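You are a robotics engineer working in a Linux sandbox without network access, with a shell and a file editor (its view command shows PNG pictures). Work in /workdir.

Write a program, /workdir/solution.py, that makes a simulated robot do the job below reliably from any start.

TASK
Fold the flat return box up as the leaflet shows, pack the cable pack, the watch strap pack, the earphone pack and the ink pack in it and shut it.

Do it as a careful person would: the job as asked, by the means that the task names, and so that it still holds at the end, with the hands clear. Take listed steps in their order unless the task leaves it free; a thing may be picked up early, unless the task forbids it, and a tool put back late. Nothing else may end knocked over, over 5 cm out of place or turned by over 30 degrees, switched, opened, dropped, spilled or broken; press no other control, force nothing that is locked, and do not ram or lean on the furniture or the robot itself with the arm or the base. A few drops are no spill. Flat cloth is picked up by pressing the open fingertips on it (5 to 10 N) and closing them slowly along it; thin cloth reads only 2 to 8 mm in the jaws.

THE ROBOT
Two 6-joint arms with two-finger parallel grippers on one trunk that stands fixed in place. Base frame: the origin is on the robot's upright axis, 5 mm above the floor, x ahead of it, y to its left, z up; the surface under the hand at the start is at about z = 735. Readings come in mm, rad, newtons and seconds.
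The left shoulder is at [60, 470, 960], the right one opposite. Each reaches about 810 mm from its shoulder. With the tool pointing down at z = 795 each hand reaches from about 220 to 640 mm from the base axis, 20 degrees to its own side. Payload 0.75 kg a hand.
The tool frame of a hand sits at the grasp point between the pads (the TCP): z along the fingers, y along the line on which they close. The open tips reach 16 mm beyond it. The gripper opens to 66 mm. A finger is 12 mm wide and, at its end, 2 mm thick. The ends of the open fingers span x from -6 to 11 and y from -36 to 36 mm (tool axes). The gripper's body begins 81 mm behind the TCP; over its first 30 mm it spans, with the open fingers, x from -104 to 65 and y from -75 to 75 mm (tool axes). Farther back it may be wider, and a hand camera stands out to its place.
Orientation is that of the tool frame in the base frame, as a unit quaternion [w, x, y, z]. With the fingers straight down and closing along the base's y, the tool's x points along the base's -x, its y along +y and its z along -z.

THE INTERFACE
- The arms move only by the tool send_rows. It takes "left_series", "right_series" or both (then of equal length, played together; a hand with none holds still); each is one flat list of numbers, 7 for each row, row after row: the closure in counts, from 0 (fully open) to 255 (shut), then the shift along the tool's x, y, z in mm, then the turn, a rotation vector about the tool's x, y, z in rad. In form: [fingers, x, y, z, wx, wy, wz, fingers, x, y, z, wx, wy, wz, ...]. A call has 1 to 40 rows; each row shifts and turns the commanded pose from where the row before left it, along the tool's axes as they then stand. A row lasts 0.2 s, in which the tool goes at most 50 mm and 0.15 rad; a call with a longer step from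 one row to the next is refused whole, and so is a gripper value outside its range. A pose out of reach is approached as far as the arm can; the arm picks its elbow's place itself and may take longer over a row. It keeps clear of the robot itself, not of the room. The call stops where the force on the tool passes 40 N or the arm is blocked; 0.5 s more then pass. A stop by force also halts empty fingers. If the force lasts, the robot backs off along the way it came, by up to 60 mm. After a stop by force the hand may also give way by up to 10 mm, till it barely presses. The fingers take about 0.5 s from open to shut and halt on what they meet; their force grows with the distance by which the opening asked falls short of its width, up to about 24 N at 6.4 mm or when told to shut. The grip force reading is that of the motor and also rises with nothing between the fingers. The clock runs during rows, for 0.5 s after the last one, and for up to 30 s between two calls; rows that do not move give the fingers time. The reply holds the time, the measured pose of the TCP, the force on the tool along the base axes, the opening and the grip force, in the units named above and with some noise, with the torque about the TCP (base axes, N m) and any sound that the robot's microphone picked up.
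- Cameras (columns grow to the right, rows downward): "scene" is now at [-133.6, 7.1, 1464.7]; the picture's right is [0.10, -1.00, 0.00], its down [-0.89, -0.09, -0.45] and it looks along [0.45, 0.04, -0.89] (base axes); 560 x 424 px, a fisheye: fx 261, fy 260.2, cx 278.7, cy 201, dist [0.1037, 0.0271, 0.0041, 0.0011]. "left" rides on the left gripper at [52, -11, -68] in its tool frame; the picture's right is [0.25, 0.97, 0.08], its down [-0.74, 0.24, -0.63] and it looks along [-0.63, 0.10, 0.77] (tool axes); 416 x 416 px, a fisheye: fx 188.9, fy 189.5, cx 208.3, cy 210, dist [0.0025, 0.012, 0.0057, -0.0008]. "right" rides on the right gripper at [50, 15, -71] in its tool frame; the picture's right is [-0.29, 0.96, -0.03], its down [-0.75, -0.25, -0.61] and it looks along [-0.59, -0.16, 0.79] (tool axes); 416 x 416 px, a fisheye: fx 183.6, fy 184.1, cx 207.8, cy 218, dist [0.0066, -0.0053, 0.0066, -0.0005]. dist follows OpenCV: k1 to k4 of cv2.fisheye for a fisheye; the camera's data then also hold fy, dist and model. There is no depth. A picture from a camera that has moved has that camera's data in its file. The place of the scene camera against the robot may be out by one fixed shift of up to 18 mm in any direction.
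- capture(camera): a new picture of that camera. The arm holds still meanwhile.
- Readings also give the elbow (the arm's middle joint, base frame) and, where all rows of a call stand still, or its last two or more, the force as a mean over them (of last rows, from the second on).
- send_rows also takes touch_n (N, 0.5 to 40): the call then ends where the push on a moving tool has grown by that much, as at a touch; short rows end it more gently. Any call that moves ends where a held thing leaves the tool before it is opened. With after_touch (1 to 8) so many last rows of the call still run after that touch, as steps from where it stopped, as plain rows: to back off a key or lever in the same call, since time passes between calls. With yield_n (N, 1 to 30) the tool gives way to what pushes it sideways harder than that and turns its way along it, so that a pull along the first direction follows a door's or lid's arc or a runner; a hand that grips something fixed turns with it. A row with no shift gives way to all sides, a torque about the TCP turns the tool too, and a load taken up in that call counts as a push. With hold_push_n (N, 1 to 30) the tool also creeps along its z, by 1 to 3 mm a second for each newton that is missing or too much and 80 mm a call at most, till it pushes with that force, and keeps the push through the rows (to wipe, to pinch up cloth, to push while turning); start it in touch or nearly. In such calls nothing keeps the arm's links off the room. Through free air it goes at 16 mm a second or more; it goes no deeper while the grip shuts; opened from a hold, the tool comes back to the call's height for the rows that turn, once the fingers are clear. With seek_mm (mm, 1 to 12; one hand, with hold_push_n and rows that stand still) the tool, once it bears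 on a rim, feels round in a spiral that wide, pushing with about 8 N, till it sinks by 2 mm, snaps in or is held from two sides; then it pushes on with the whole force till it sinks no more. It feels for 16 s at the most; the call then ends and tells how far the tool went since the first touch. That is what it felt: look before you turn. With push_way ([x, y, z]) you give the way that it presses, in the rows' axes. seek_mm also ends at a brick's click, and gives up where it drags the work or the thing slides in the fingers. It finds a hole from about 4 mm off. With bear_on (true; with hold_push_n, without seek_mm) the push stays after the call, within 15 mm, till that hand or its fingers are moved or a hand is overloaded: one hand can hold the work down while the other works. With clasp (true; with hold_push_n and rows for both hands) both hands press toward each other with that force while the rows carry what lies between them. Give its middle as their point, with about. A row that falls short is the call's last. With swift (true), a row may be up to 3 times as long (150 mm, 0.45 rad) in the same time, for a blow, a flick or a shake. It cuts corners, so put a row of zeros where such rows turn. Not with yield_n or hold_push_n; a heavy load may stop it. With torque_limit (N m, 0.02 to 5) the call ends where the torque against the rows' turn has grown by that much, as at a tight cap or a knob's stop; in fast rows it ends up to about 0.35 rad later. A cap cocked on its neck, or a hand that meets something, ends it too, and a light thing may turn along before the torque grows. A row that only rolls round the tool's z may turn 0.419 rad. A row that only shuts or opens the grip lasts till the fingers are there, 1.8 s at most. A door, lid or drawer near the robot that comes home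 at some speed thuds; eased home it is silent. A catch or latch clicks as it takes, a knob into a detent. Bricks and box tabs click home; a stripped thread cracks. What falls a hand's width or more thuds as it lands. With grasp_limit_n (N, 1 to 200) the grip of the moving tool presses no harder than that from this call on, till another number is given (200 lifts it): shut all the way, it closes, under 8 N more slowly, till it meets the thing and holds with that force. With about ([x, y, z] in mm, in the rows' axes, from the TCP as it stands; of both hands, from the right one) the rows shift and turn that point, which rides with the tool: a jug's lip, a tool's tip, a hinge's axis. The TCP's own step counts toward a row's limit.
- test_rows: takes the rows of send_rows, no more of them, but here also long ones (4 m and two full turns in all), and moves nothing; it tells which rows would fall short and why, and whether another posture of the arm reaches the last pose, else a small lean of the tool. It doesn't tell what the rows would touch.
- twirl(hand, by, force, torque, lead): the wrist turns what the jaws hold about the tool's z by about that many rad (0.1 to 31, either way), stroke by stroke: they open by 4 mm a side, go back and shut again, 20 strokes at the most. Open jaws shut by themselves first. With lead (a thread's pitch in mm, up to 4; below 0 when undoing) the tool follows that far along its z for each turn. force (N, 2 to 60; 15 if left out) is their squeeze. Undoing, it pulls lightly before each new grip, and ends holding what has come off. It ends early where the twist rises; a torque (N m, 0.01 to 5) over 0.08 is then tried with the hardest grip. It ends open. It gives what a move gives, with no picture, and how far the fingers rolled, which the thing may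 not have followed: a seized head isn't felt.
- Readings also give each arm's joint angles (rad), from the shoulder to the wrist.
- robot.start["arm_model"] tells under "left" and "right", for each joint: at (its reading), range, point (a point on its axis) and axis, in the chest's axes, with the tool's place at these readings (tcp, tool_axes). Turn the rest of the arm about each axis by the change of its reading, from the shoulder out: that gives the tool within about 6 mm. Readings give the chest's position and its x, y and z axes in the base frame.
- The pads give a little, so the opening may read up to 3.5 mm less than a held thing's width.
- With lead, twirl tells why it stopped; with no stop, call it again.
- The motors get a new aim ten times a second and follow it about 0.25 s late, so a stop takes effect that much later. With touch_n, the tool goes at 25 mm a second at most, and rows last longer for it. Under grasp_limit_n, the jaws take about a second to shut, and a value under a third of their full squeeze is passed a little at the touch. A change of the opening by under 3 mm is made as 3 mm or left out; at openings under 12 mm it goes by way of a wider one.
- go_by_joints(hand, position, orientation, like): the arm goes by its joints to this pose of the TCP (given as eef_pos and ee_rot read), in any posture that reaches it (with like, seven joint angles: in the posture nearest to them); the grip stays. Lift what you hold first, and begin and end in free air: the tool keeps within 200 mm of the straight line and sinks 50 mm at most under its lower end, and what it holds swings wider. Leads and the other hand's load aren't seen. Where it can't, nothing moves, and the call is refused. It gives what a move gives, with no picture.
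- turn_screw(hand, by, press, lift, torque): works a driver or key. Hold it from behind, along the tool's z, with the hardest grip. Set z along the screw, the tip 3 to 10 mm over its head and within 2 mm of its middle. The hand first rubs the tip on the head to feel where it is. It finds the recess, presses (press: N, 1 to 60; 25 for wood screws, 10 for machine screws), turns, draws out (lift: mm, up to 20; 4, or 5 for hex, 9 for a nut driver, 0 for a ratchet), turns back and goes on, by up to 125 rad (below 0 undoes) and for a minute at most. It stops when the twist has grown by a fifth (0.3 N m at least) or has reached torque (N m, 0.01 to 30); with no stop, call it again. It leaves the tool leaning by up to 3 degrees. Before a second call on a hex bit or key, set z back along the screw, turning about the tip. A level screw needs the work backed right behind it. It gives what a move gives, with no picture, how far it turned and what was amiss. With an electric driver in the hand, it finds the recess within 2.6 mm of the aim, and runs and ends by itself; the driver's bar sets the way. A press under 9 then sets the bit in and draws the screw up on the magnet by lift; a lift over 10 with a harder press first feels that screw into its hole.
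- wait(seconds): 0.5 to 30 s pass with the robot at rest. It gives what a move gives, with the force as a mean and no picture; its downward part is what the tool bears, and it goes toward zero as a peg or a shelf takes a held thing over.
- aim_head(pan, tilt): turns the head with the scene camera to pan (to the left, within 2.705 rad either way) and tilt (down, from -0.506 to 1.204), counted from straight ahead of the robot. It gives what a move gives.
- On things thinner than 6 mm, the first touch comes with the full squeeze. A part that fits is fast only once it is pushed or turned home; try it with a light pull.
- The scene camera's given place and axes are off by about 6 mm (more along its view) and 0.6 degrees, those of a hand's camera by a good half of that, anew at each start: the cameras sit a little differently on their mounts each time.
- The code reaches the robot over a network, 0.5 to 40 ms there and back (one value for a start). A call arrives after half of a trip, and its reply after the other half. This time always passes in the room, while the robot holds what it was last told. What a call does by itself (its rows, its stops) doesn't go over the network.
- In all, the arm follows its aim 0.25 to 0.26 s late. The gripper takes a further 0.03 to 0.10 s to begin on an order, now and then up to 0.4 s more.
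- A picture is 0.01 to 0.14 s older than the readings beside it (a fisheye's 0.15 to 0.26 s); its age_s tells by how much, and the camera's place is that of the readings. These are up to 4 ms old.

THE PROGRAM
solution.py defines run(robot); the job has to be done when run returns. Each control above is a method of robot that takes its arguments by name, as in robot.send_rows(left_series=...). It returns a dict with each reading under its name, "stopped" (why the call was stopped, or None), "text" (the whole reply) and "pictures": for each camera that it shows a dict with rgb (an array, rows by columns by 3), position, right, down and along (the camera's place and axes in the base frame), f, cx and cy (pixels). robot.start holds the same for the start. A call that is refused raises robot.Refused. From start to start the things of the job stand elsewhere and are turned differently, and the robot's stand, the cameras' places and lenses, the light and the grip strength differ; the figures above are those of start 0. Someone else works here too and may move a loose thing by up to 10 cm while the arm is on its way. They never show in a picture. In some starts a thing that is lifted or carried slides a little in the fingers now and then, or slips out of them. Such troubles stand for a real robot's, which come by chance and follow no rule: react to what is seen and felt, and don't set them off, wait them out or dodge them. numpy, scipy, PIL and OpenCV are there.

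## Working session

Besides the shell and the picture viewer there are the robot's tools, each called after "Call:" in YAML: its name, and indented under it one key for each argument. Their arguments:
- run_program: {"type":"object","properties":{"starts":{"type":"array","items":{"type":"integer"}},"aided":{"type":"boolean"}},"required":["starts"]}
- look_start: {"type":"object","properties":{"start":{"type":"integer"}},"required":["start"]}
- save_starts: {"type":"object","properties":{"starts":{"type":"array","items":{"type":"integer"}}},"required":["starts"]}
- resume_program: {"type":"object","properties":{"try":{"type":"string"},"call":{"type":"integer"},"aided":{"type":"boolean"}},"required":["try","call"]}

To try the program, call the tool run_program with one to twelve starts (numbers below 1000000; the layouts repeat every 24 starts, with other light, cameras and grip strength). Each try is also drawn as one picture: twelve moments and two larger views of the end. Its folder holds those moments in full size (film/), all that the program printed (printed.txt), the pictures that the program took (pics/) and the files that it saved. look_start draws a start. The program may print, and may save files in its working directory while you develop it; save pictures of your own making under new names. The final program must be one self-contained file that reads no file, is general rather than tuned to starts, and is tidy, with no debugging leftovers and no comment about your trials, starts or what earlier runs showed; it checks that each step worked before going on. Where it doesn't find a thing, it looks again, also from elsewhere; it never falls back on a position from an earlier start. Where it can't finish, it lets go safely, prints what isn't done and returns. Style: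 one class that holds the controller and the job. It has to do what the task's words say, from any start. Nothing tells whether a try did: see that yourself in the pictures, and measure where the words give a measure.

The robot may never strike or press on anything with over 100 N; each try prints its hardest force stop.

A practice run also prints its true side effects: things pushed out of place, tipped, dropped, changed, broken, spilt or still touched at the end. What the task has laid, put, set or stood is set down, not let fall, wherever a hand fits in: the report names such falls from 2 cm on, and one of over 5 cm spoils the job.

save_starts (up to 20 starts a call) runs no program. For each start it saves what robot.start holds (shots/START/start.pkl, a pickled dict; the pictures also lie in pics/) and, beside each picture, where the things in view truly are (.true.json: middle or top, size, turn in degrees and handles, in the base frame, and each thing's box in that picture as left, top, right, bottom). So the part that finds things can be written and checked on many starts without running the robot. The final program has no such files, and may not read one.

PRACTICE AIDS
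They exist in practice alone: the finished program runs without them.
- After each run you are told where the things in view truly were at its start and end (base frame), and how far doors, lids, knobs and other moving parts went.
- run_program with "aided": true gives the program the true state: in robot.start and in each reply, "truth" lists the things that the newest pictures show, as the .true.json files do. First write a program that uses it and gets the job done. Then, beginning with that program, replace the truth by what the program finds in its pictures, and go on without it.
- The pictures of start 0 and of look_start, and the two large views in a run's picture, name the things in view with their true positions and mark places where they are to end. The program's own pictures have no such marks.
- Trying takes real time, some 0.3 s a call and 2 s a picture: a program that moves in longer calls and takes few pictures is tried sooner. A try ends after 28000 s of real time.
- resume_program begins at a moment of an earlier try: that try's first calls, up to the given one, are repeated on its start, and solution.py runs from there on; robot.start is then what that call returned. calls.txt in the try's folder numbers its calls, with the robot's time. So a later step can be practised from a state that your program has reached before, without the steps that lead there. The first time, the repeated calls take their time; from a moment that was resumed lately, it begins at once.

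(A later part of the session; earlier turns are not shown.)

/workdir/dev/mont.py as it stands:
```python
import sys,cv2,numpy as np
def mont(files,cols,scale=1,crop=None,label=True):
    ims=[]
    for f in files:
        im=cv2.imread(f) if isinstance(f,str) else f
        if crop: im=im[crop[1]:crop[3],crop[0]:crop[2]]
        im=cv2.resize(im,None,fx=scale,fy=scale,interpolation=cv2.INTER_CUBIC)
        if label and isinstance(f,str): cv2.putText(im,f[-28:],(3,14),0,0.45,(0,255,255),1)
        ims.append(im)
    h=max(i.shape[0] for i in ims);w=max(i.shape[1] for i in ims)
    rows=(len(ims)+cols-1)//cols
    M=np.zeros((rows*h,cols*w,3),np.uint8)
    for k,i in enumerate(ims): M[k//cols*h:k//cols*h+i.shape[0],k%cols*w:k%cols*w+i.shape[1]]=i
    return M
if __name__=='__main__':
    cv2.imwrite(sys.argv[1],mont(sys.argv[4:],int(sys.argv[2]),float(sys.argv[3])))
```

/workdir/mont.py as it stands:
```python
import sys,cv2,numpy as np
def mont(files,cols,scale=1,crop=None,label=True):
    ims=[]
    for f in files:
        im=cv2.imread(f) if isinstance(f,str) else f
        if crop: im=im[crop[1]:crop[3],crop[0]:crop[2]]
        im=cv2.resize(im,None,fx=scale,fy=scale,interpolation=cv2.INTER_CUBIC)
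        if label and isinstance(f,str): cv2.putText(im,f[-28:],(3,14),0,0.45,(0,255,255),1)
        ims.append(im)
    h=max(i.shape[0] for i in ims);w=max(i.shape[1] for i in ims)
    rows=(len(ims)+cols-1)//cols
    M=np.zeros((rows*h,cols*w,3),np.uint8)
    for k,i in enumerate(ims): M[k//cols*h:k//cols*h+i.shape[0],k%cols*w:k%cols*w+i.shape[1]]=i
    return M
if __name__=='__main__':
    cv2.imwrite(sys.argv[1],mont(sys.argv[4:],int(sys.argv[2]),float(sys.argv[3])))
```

```bash
cd /workdir && ls && ls dev && cat dev/kin.py && cat dev/rb.py && cat last.sh
```

```text
cal.pkl
cal4.pkl
dev
geo.py
last.sh
mont.py
mosaic.npy
pics
runs
shots
solution.py
start0
t1.py
t2.py
t3.py
t4.py
t5.py
t6.py
t7.py
t8.py
t9.py
truth.py
v
__pycache__
ex.py
flatfit.py
geo.py
kin.py
mont.py
plot.py
rb.py
rb0.py
import numpy as np
from scipy.spatial.transform import Rotation as Rot
np.set_printoptions(precision=2,suppress=True,linewidth=200)
USED=[0,1,3,4,5,6]
DOWN=np.diag([-1.,1,-1])
def V(*a): return np.array(a,float)
def unit(v): v=np.asarray(v,float); return v/np.linalg.norm(v)
def quatR(q): return Rot.from_quat([q[1],q[2],q[3],q[0]]).as_matrix()
def rotv(w):
    a=float(np.sqrt(w[0]**2+w[1]**2+w[2]**2))
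    if a<1e-12: return np.eye(3)
    x,y,z=w[0]/a,w[1]/a,w[2]/a; K=np.array([[0,-z,y],[z,0,-x],[-y,x,0]])
    return np.eye(3)+np.sin(a)*K+(1-np.cos(a))*K@K
def logR(R): return Rot.from_matrix(R).as_rotvec()
def Rx(a): return rotv([np.radians(a),0,0])
def Ry(a): return rotv([0,np.radians(a),0])
def Rz(a): return rotv([0,0,np.radians(a)])
class Arm:
    def __init__(s,start,h):
        m=start['arm_model'][h]; c=np.array(start['chest position']); A=np.array(start['chest axes']).T
        s.q0=np.array(m['at'])[USED]; s.range=np.array(m['range'])[USED]
        s.pt=np.array(m['point'])[USED]@A.T+c; s.ax=np.array([unit(a) for a in np.array(m['axis'])[USED]@A.T])
        s.p0=A@m['tcp']+c; u,_,v=np.linalg.svd(A@np.array(m['tool_axes']).T); s.R0=u@v
    def chain(s,q):
        R=np.eye(3);t=np.zeros(3);P=[];A=[]
        for i in range(6):
            P.append(R@s.pt[i]+t);A.append(R@s.ax[i])
            Ri=rotv(s.ax[i]*(q[i]-s.q0[i])); t=t+R@(s.pt[i]-Ri@s.pt[i]); R=R@Ri
        return R@s.p0+t,R@s.R0,np.array(P),np.array(A)
    def fk(s,q): return s.chain(q)[:2]
    def jac(s,q):
        p,R,P,A=s.chain(q); return p,R,np.r_[np.cross(A,p-P).T,A.T]
    def ik(s,p,R,q):
        q=np.array(q,float); W=V(1,1,1,200,200,200)
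        for _ in range(60):
            pp,RR,J=s.jac(q); e=np.r_[p-pp,logR(R@RR.T)]*W
            if np.linalg.norm(e)<0.01: break
            J=J*W[:,None]; d=np.linalg.solve(J.T@J+4*np.eye(6),J.T@e); d*=min(1,0.4/np.abs(d).max())
            q=np.clip(q+d,s.range[:,0],s.range[:,1])
        return q,np.linalg.norm(e)
def grav(a,q):
    p,R,Pt,A=a.chain(q)
    ms=[(1,0.8,Pt[1]*.3+Pt[2]*.7),(2,0.32,Pt[2]*.6+Pt[4]*.4),(3,0.41,Pt[2]*.15+Pt[4]*.85),(4,0.12,Pt[4]*.6+Pt[5]*.4),(5,0.6,p+R@V(-5,0,-100))]
    return np.array([sum(m*9.81e-3*(A[j,1]*(c-Pt[j])[0]-A[j,0]*(c-Pt[j])[1]) for k,m,c in ms if k>=j) for j in range(6)])
from kin import *
import pickle,time
H=('left','right')
def true_pose(a,q,c):
    p,R=a.fk(q+c[:6]); B=rotv([c[9],c[10],0]); return B@(p-a.pt[1])+a.pt[1]+c[6:9],B@R
class C:
    def __init__(s,robot,cal=None,state=None):
        s.r=robot; s.last=robot.start; s.log=[]; s.out=open('out.txt','w'); s.n=0
        if state:
            S=pickle.load(open(f'/workdir/runs/{state[0]}/state_{state[1]}.pkl','rb')); s.__dict__.update(S); return
        s.arm={h:Arm(robot.start,h) for h in H}; s.cal=cal or {h:np.zeros(17) for h in H}
        s.cmd={h:s.read(h) for h in H}; s.g={'left':0,'right':0}
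        s.lead={h:np.zeros((2,6)) for h in H}
        s.qd={h:s.q(h) for h in H}; s.dir={h:np.zeros(6) for h in H}; s.goal={h:s.pose(h) for h in H}
    def mark(s):
        pickle.dump({k:v for k,v in s.__dict__.items() if k not in('r','last','log','out')},open(f'state_{s.n}.pkl','wb')); s.say('MARK',s.n)
    def say(s,*a): print(*a,file=s.out,flush=True)
    def call(s,name,**k):
        r=getattr(s.r,name)(**k); s.n+=1
        if 'time_s' in r: s.last=r
        elif 'truth' in r: s.last=dict(s.last,truth=r['truth'])
        return r
    def read(s,h): return np.array(s.last[h+'_eef_pos']),quatR(s.last[h+'_ee_rot'])
    def q(s,h):
        q=np.array(s.last[h+'_joint angles'])[USED]; p,R=s.read(h); pp,RR,J=s.arm[h].jac(q); W=V(10,10,10,1000,1000,1000)
        J=J*W[:,None]; return q+np.linalg.solve(J.T@J+np.eye(6)*1500**2,J.T@(np.r_[p-pp,logR(R@RR.T)]*W))
    def pose(s,h): return true_pose(s.arm[h],s.q(h),s.cal[h])
    def ik(s,h,p,R,q):
        a=s.arm[h];c=s.cal[h];B=rotv([c[9],c[10],0]); q,e=a.ik(B.T@(p-a.pt[1]-c[6:9])+a.pt[1],B.T@R,q+c[:6]); return q-c[:6],e
    def rows(s,h,path):
        out=[]
        for p,R,g in path:
            q,e=s.ik(h,p,R,s.qd[h])
            if e>1: s.say('unreachable',h,p,round(e,1),q)
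            s.dir[h]=np.clip(s.dir[h]+(q-s.qd[h])/0.001,-1,1); s.qd[h]=q; s.goal[h]=(p,R); s.g[h]=g
            u=(s.dir[h]+1)/2; G=grav(s.arm[h],q); s.qc=q+(s.lead[h][0]-V(2.5,2.8*G[1],9.5,5,3,3.5)/1000)*(1-u)+(s.lead[h][1]+V(2.5,9.5,9.5,5,3,3.5)/1000)*u
            pc,Rc=s.arm[h].fk(s.qc); p0,R0=s.cmd[h]; out.append([g,*(R0.T@(pc-p0)),*logR(R0.T@Rc)]); s.cmd[h]=(pc,Rc)
        return out
    def play(s,paths,**k):
        n=max(len(p) for p in paths.values()); rows={h:s.rows(h,p+[p[-1]]*(n-len(p))) for h,p in paths.items()}
        for i in range(0,n,40):
            s.call('send_rows',**{h+'_series':[float(x) for r in R[i:i+40] for x in r] for h,R in rows.items()},**k)
            for l in s.last['text'].split('\n'):
                if not l.startswith(('left','right','time','chest','head','stops so far')): s.say('   >>',l)
            if s.last['stopped']:
                for h in paths: s.cmd[h]=s.read(h); s.qd[h]=s.q(h); s.goal[h]=s.pose(h)
                break
        s.log.append(('move',s.n,dict(s.goal),dict(s.cmd),{h:s.pose(h) for h in H},s.last))
    def line(s,a,b,step=30,turn=0.11):
        (p0,R0,g0),(p,R,g)=a,b; w=logR(R0.T@R)
        n=int(max(1,np.ceil(np.linalg.norm(p-p0)/step),np.ceil(np.linalg.norm(w)/turn)))
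        return [(p0+(p-p0)*i/n,R0@rotv(w*i/n),g0+(g-g0)*i/n) for i in range(1,n+1)]
    def path(s,h,pts,step=30,turn=0.11):
        a=(*s.goal[h],s.g[h]);P=[]
        for b in pts: b=(V(*b[0]),b[1],b[2] if len(b)>2 and b[2] is not None else a[2]); P+=s.line(a,b,step,turn); a=b
        return P
    def move(s,h,p,R,g=None,step=30,wait=0,**k):
        P=s.path(h,[(p,R,g)],step); s.play({h:P+[P[-1]]*wait},**k)
    def err(s,h): return s.pose(h)[0]-s.goal[h][0]
    def settle(s,h,tol=0.7,n=4):
        for i in range(n):

            if np.linalg.norm(s.err(h))<tol: break
            e=s.qd[h]-s.q(h)
            for j in range(6):
                if abs(s.dir[h][j])>.9: k=int(s.dir[h][j]>0); s.lead[h][k,j]+=e[j]*.8; s.lead[h][1-k,j]+=e[j]*.5
                if abs(e[j])>.001: s.dir[h][j]=np.sign(e[j])
            s.move(h,*s.goal[h])
    def touch(s,h,step=1.,f=3,n=12):
        p,R=s.goal[h]; e0=s.err(h)[2]
        for i in range(n):
            p=p-V(0,0,step); s.move(h,p,R); s.tell('   touch z=%.1f'%s.pose(h)[0][2],h)
            if s.err(h)[2]-e0>f or s.last[h+'_contact_force'][2]>6: break
    def pic(s,c):
        r=s.call('capture',camera=c); s.log.append(('pic',s.n,c,r['pictures'][c],s.last))
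        import cv2; cv2.imwrite(f'p{s.n:04d}_{c}.png',r['pictures'][c]['rgb'][:,:,::-1]); return r['pictures'][c]
    def save(s): pickle.dump(s.log,open('log.pkl','wb'))
    def truth(s): return {t['name'].replace('flat return box','').strip():t for t in s.last.get('truth',[])}
    def box(s):
        T=s.truth(); b=T['']; a=b['yaw']
        if 'right side' in T and 'left side' in T: d=V(*T['right side']['pivot'])-T['left side']['pivot']; a=np.degrees(np.arctan2(d[1],d[0]))
        return V(*b['centre'])-V(0,0,1.5),Rz(a)
    def tell(s,tag,h):
        T=s.truth(); b=T.get('',{})
        s.say(s.n,tag,'err',s.err(h).round(1),'F',s.last[h+'_contact_force'],'gap',s.last[h+'_finger_gap'],'box',b.get('centre'),b.get('yaw'),b.get('tilt'),' '.join(''.join(w[0] for w in k.split())+'=%.0f'%t['now'] for k,t in sorted(T.items()) if abs(t.get('now',0))>.5))
def tool(z,y):
    z=unit(z); y=unit(V(*y)-z*(z@V(*y))); return np.c_[np.cross(y,z),y,z]
#!/bin/bash
# usage: last.sh [cols] [scale] : prints out.txt of the newest run and draws its pictures
d=$(ls -dt /workdir/runs/*/ | head -1); echo $d; cat $d/out.txt; python3 /workdir/mont.py /workdir/v/a.png ${1:-4} ${2:-1.1} $d/p0*.png 2>/dev/null
```

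```bash
cd /workdir && cat dev/ex.py && cat solution.py
```

```text
from rb import *
sind=lambda a:np.sin(np.radians(a)); cosd=lambda a:np.cos(np.radians(a))
UP=V(0,0,1)
def G(gap): return float(np.clip(255*(1-gap/66),0,255))
class X(C):
    def loc(s): s.o,s.B=s.box()
    def W(s,*p): return s.o+s.B@V(*p)
    def ori(s,y,lean=(0,0)):
        """tool with closing axis y (box frame), body leaning by lean (deg, box x,y)"""
        l=V(*lean); a=np.linalg.norm(l); z=-V(*(l/max(a,1e-9)*sind(a)),cosd(a))
        return s.B@tool(z,V(*y,0) if len(y)==2 else y)
    def at(s,p,R,gap=0,f=0):
        """pose with the tip of finger f (+1,-1, 0 middle) at box point p"""
        return (s.W(*p)-R@V(0,f*gap/2,16),R,G(gap))
    def solve(s,h,p,R):
        a=s.arm[h]; best=None
        sg=1 if h=='right' else -1
        az=sg*np.arctan2(p[1]-a.pt[0][1],p[0]-a.pt[0][0])
        for r in(-2,0,2):
            q,e=s.ik(h,p,R,V(az,.7,1.2,0,1.,r))
            sc=e+.01*abs(q[3])
            if best is None or sc<best[0]: best=(sc,q)
        return best[1],best[0]
    def fly(s,h,goal,up=None):
        """lift, go by joints, come down"""
        p,R,g=goal; p0,R0=s.goal[h]; z=max(p[2],p0[2],s.o[2]+(up or 100)); P=s.path(h,[(V(p0[0],p0[1],z),R0,None)],25)
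        q0,_=s.ik(h,P[-1][0],R0,s.qd[h]); q1,e=s.solve(h,V(p[0],p[1],z),R)
        if e>1: s.say('fly unreachable',h,e,q1)
        n=int(np.ceil(np.abs(q1-q0).max()/.07))+1
        for i in range(1,n+1):
            pp,RR=true_pose(s.arm[h],q0+(q1-q0)*i/n,s.cal[h]); pp[2]=max(pp[2],z); P.append((pp,RR,g))
        P+=s.line(P[-1],goal,15); s.play({h:P})
    def go(s,h,pts,step=8,tag=None,wait=0):
        P=s.path(h,pts,step); s.play({h:P+[P[-1]]*wait})
        if tag: s.tell(tag,h)
    def hold(s,h,xy,R,gap=0,push=13):
        s.fly(h,s.at((*xy,12),R,gap)); s.settle(h,1.2)
        p,R,g=s.at((*xy,3),R,gap); rad=unit((p-s.arm[h].pt[0])*V(1,1,0))
        s.go(h,[(p,R,g),(p-UP*push-rad*push*.25,R,g)],4,'hold'); s.loc()
    def lift(s,h,dz=90):
        p,R=s.pose(h); s.go(h,[(p+UP*5,s.goal[h][1],None)],5); s.go(h,[(p+UP*dz,s.goal[h][1],None)],25)
    def park(s,h):
        sg=1 if h=='left' else -1; p=V(330,sg*330 if h=='right' else 200,1000); s.fly(h,(p,DOWN,s.g[h]))
    def flick(s,h,hinge,out,L,R,f,push=12,to=60):
        hinge=V(*hinge,0); out=V(*out,0); P=lambda r,z:s.at(hinge+out*r+UP*z,R,66,f)
        s.fly(h,P(L+5,5)); s.settle(h)
        s.go(h,[P(L+4,-.5)],3,'dn'); 
        if s.err(h)[2]>1: s.go(h,[P(L+4,-2)],3,'dn')
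        s.go(h,[P(L,0),P(L-push,0)],3,'in')
        s.play({h:[P((L-push)*cosd(a),2+(L-push*.5)*sind(a)) for a in np.arange(10,to+1,10)]}); s.tell('flick',h)
        s.go(h,[P((L+6)*cosd(to),2+(L+6)*sind(to))],8,'rel')
    def anchor(s,h):
        s.cmd[h]=s.read(h); s.qd[h]=s.q(h); s.goal[h]=s.pose(h)

    K=V(70,320,227,25,130,10)
    def rows(s,h,path):
        out=[]; s.__dict__.setdefault('F',{k:V(0,0,0) for k in H})
        for p,R,g,*F in path:
            F=F[0] if F else V(0,0,0); s.F[h]=F
            q,e=s.ik(h,p,R,s.qd[h])
            if e>1: s.say('unreachable',h,p,round(e,1),q)
            J=s.arm[h].jac(q)[2]; tau=J[:3].T@F/1000
            s.dir[h]=np.clip(s.dir[h]+(q-s.qd[h])/0.001,-1,1); s.qd[h]=q; s.goal[h]=(p,R); s.g[h]=g
            u=(s.dir[h]+1)/2; Gv=grav(s.arm[h],q)-tau; s.qc=q+tau/s.K+(s.lead[h][0]-V(2.5,max(9.5,2.8*Gv[1]),9.5,5,3,3.5)/1000)*(1-u)+(s.lead[h][1]+V(2.5,9.5,9.5,5,3,3.5)/1000)*u
            pc,Rc=s.arm[h].fk(s.qc); p0,R0=s.cmd[h]; out.append([g,*(R0.T@(pc-p0)),*logR(R0.T@Rc)]); s.cmd[h]=(pc,Rc)
        return out
    def push(s,h,pts,F,step=8,tag=None,wait=0):
        P=s.path(h,pts,step); P=[(*p,V(*F)) for p in P+[P[-1]]*wait]; s.play({h:P})
        if tag: s.tell(tag,h)
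    def tip(s,h,f=0):
        p,R=s.pose(h); return s.B.T@(p+R@V(0,f*s.last[h+'_finger_gap']/2,16)-s.o)
    def toward(s,h,xy,lean):
        d=s.B.T@(s.arm[h].pt[0]-s.W(*xy,0)); return unit(d[:2])*lean
    def hold(s,h,xy,lean=35,f=20,z=2.5):
        l=s.toward(h,xy,lean) if np.isscalar(lean) else V(*lean); y=V(-l[1],l[0])
        R=min((s.ori(y,l),s.ori(-y,l)),key=lambda R:abs(s.solve(h,*s.at((*xy,z),R)[:2])[0][5]))
        s.fly(h,s.at((*xy,z+10),R)); s.settle(h,1.5,2)
        P=s.path(h,[s.at((*xy,z),R)],4); s.play({h:P+[(*P[-1],-UP*f*k) for k in(.3,.6,1)]}); s.tell('hold',h); s.loc()
    def lift(s,h,dz=90):
        p,R=s.goal[h]; s.play({h:[(p,R,s.g[h]),(p+UP*4,R,s.g[h])]+s.path(h,[(p+UP*dz,R,None)],25)})
    def side(s,h,p,out,lean=(0,0)):
        return min((1,-1),key=lambda f:abs(s.solve(h,*s.at(p,s.ori(f*out,lean))[:2])[0][5]))
    def flick(s,h,hinge,out,L,to=64,pre=16,lean=(0,0),f=None):
        hinge=V(*hinge,0); out=V(*out,0); f=f or s.side(h,hinge,out); R=s.ori(f*out,out[:2]*6+lean); P=lambda r,z:s.at(hinge+out*r+UP*z,R,66,f)
        s.fly(h,P(L+4,6)); s.settle(h,1,2)
        s.push(h,[P(L+4,-.5)],-UP*3,3,'dn'); z=s.tip(h,f)[2]; s.say('   tip',s.tip(h,f)); o=s.B@out
        s.play({h:[P(L+3,z+.5),P(L,z+.5),(*P(L,z+.5),-o*4),(*P(L,z+.5),-o*6),(*P(L,z),-o*6-UP*5)]}); s.tell('in',h); s.say('   tip',s.tip(h,f))
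        rad=lambda a:o*cosd(a)+UP*sind(a)
        s.play({h:[(*P(L,z),-o*pre*.7),(*P(L,z),-o*pre)]+[(*P(L*cosd(a),z+L*sind(a)),-rad(a)*pre*min(1,1.4-a/60)+3*rad(a+90)) for a in np.arange(8,to+1,8)]}); s.tell('flick',h); s.say('   tip',s.tip(h,f))
        s.go(h,[P((L+3)*cosd(to-10),(L+3)*sind(to-10)),P(L+6,25)],8,'rel'); s.loc()
        return f
    def sweep(s,h,hinge,out,pts,f,tag='sweep',lean=(0,0),gap=66):
        hinge=V(*hinge,0); out=V(*out,0)
        s.go(h,[s.at(hinge+out*r+UP*z,s.ori(f*out,out[:2]*t+lean),gap,f) for r,z,t in pts],6,tag); s.say('   tip',s.tip(h,f))
def arc(r,angs,t): return [(r*cosd(a),1.5+r*sind(a),t) for a in angs]
class Y(X):
    def park(s,h):
        sg=1 if h=='left' else -1; p=V(350,-400 if h=='right' else 220,940); s.fly(h,(p,DOWN,s.g[h]))
    def carry(s,h,p,out,lean,sites):
        out=V(*out,0); f=s.side(h,p,out,out[:2]*lean); R=s.ori(f*out,out[:2]*lean); s.fly(h,s.at(p,R,30)); s.move(h,*s.goal[h],255,wait=2); s.tell('grip',h)
        p,R=s.goal[h]; pl=s.B.T@(p-s.o)+UP*2; Rl=s.B.T@R
        s.go(h,[(V(x,y,s.o[2])+Rz(a)@pl,Rz(a)@Rl,None) for x,y,a in sites],15,'carry')
        s.move(h,*s.goal[h],G(30),wait=1); s.lift(h); s.loc()
    def now(s,k): return s.truth()[k]['now']
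    def ear(s,h,sx,sy,sig,shut=9,r=34):
        u=V(sx*cosd(sig),0,sind(sig)); n=V(-sx*sind(sig),0,cosd(sig)); root=V(sx*86.5,sy*65.6,1.5)+u*25
        out=V(sx,0,0); lean=out[:2]*(90-sig); f=s.side(h,root,out,lean); R=s.ori(f*out,lean)
        def P(e,gap,rr=r,dz=0): return s.at(root+rr*(cosd(e)*V(0,sy,0)+sind(e)*n)+u*dz,R,gap,-f)
        s.fly(h,P(-35,50,dz=35)); s.go(h,[P(-35,50)]+[P(e,50) for e in range(-20,125,20)],8,'swing'); s.pic(h)
        mid=root-V(0,sy*r*.85,0)
        for gap in (30,20,13,shut): s.go(h,[s.at(mid-n*1.5,R,gap,f)],5,f'pinch{gap}')
        s.pic(h)
        s.go(h,[s.at(mid-n*6,R,40,f)]+[P(e,50) for e in (120,100,80,60,45)]+[P(45,50,dz=60)],8,'back'); s.loc()
    def ear(s,h,sx,sy,sig,to=162,r=40,depth=13):
        u=V(sx*cosd(sig),0,sind(sig)); n=V(-sx*sind(sig),0,cosd(sig)); root=V(sx*86.5,sy*65.6,1.5)+u*(43-depth)
        def P(e,gap,f,dz=0):
            d=cosd(e)*V(0,sy,0)+sind(e)*n; R=s.B@tool(-u,f*np.cross(u,d)); return (*s.at(root+r*d+u*dz,R)[:2],G(gap))
        f=min((1,-1),key=lambda f:abs(s.solve(h,*P(to/2,0,f)[:2])[0][5]))
        s.fly(h,P(0,40,f,30)); s.settle(h,1,2); s.go(h,[P(0,40,f)]); s.go(h,[P(0,0,f)],wait=2,tag='grip')
        s.go(h,[P(e,0,f) for e in np.linspace(0,90,7)],tag='90'); s.go(h,[P(e,0,f) for e in np.linspace(90,to,6)],tag='end'); s.pic(h)
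        s.go(h,[P(e,0,f) for e in np.linspace(to,90,6)],tag='90'); s.go(h,[P(90,30,f)],wait=1); s.go(h,[P(90,30,f,70)],20,'up'); s.loc()
    def flick(s,h,hinge,out,L,to=64,pre=16,lean=(0,0),f=None,spiral=0,roll=0,da=8):
        hinge=V(*hinge,0); out=V(*out,0); f=f or s.side(h,hinge,out); P=lambda r,z,t=6:s.at(hinge+out*r+UP*z,s.ori(f*out,out[:2]*t+lean),66,f)
        s.fly(h,P(L+4,6)); s.settle(h,1,2)
        s.push(h,[P(L+4,-.5)],-UP*2,3,'dn'); z=s.tip(h,f)[2]; s.say('   tip',s.tip(h,f)); o=s.B@out
        s.play({h:[P(L+3,z+.5),P(L,z+.5),(*P(L,z+.5),-o*4),(*P(L,z+.5),-o*6),(*P(L,z),-o*6-UP*5)]}); s.tell('in',h); s.say('   tip',s.tip(h,f))
        L=(s.tip(h,f)-hinge)@out
        rad=lambda a:o*cosd(a)+UP*sind(a)
        s.play({h:[(*P(L,z),-o*pre*.7),(*P(L,z),-o*pre)]+[(*P((L-spiral*a/to)*cosd(a),z+(L-spiral*a/to)*sind(a),6+roll*a/to),-rad(a)*pre*min(1,1.4-a/60)+3*rad(a+90)) for a in np.arange(da,to+1,da)]}); s.tell('flick',h); s.say('   tip',s.tip(h,f))
        return f
    def joints(s,h):
        q=s.q(h); J=s.arm[h].jac(q)[2]; tau=J[:3].T@V(*s.last[h+'_contact_force'])/1000+J[3:].T@V(*s.last[h+'_wrist_torque'])
        qc,_=s.arm[h].ik(*s.cmd[h],q); s.say('   dq',((qc-q)*1000).round(0),'tau',(-tau).round(2),'qd-q',((s.qd[h]-q)*1000).round(0),'dir',s.dir[h].round(0),'G',grav(s.arm[h],q)[1:3].round(1))
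    def chain(s,t,h,f):
        T=s.truth(); g=lambda k:T.get(k,{}).get('now',np.nan); a=np.array([g(k) for k in('front wall','wall top','inner wall')]); b=T.get('',{})
        s.say(s.n,t,s.tip(h,f).round(1),'chain',a,'sides',g('left side'),g('right side'),'ears',g('left front ear'),g('right front ear'),b.get('centre'),b.get('yaw'),b.get('tilt'),(s.B.T@s.last[h+'_contact_force']).round(0),s.last[h+'_finger_gap'])
class Z(Y):
    def rep(c,tag,h,f,name):
        p,R=c.pose(h); g=c.last[h+'_finger_gap']; T=c.truth(); b=T.get('',{})
        c.say(c.n,tag,c.tip(h,f).round(1),'gap',g,c.last[h+'_finger_force'],'F',(c.B.T@c.last[h+'_contact_force']).round(0),[T.get(k,{}).get('now') for k in name.split(',')],b.get('centre'),b.get('yaw'),b.get('tilt'))
    def pinch(c,h,name,hinge,out,L,N=26,sq=6,to=48,a=9,steps=((2,5,9,13,18,24),(28,32,36),(40,44,48),(54,))):
        hinge=V(*hinge,0); out=V(*out,0); f=c.side(h,hinge,out); gap=L+a; R=lambda t:c.ori(f*out,out[:2]*t)
        PB=lambda r,z,t: c.at(hinge+out*r+UP*z,R(t),gap,f)
        c.fly(h,PB(L+4,6,6)); c.settle(h,1,2); c.go(h,[PB(L+4,.3,6),PB(L-3,.3,6)],3); c.rep('in',h,f,name)
        sh=(c.tip(h,f)-hinge)@out-L; c.o=c.o+c.B@out*sh
        A=c.tip(h,-f); A[2]=3; t0=np.degrees(2.3/gap)
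        PA=lambda t,n,g,ask: (*c.at(A,R(t),g,-f)[:2],G(ask),-UP*n-c.B@out*n*.22)
        c.play({h:[PA(4,0,gap,gap),PA(t0,3,gap,gap),PA(t0,8,gap,gap),PA(t0,14,gap,gap)]}); c.rep('press',h,f,name)
        A[2]=c.tip(h,-f)[2]
        c.play({h:[PA(t0,N,gap,gap),PA(t0,N,gap-1,gap-sq)]}); c.rep('close',h,f,name); ask=gap-sq
        if c.last[h+'_finger_gap']-ask<3.4: ask-=3; c.play({h:[PA(t0,N,gap-3,ask)]}); c.rep('close',h,f,name)
        A[:2]=c.tip(h,-f)[:2]; a=c.last[h+'_finger_gap']-L
        def S(sig,n=N,more=0):
            e=V(a+L*cosd(sig),L*sind(sig)-2.3); g=np.linalg.norm(e)+more; return PA(-np.degrees(np.arctan2(e[1],e[0])),n,g,g if more else ask)
        for A_ in steps:
            A_=[x for x in A_ if x<=to]
            if A_: c.play({h:[S(x) for x in A_]}); c.rep(A_[-1],h,f,name)
        c.play({h:[S(to-7,22),S(to-14,18),S(to-21,14),S(to-26,10),S(to-26,6,4),S(to-26,0,4)]}); c.rep('open',h,f,name)
        return f
    def roll(c,h,name,hinge,out,L,f,s0=27,t=40,site=None,to=141,flat=176):
        hinge=V(*hinge,1.5); out=V(*out,0); R=lambda t:c.ori(f*out,out[:2]*t); u=lambda a:out*cosd(a)+UP*sind(a)
        edge=hinge+L*u(s0)+1.5*u(s0-90); d=min(22,(edge[2]-2)/cosd(t)); r=L-d
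        tipB=edge-d*u(90-t); p,RR=c.goal[h]
        c.go(h,[(p+UP*8,RR,None),c.at(edge+UP*10+out*12,R(0),40,f),c.at(edge+out*8,R(t),22,f),c.at(tipB+out*10+UP*2,R(t),22,f)],8); c.rep('near',h,f,name); c.settle(h,1,2)
        c.go(h,[c.at(tipB+out*4,R(t),22,f),c.at(tipB-out*9,R(t),22,f)],4); c.rep('under',h,f,name)
        c.go(h,[(*c.goal[h],255)],wait=1); c.rep('shut',h,f,name); c.pic(h)
        c.o=c.o+c.B@out*((c.tip(h)+d*u(90-t)-edge)@out)
        P=lambda a,dz=0:c.at(hinge+r*u(a)+UP*dz,R(90-a))
        c.go(h,[P(90-t)],5); c.rep('grip',h,f,name)
        c.push(h,[P(a) for a in np.linspace(90-t,90,4)],-UP*2); c.rep('90',h,f,name); r=c.tip(h)[2]-1.5
        if site:
            c.go(h,[P(90,2)]); c.o=V(site[0],site[1],c.o[2]); c.B=Rz(site[2]); c.go(h,[P(90,2)],15); c.rep('site',h,f,name)
        c.go(h,[P(a) for a in np.linspace(90,to,6)]); c.rep('to',h,f,name); c.mark()
        if flat:
            c.o=c.o+c.B@out*((c.tip(h)-hinge-r*u(to))@out)*0
            Q=lambda a,t,g:c.at(hinge+r*u(a)+1.5*u(a-90),R(t),g,f); g=L-r+9
            c.go(h,[Q(to+2,90-to+6,7),Q(to+6,-32,12),Q(to+12,-15,g),Q(to+18,0,g)],4); c.rep('pivot',h,f,name)
            c.go(h,[Q(168,8,g),Q(flat,14,g)],3); c.rep('flat',h,f,name); c.push(h,[Q(flat,14,g)],-UP*14); c.rep('flat',h,f,name); c.pic(h)
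            c.go(h,[Q(a,10,g) for a in(165,150,130,110,95,85)],6); p,RR=c.goal[h]; c.go(h,[(p+UP*70,RR,None)],20); c.rep('end',h,f,name)
        c.pic(h); c.loc()
import sys; sys.path.insert(0,'/workdir/dev')
from ex import *
def run(robot):
    c=Z(robot,state=('016_start4',8)); h='right'; c.pic('scene'); c.loc()
    a=(h,'right side',(86.5,20),(1,0),45); f=c.pinch(*a); c.mark(); assert c.now(a[1])>15; c.roll(*a,f,s0=19,site=(410,-300,-180))
    a=(h,'left side',(-86.5,20),(-1,0),45); f=c.pinch(*a); c.mark(); assert c.now(a[1])>15; c.roll(*a,f,s0=19,site=(370,-200,-180)); c.mark()
```

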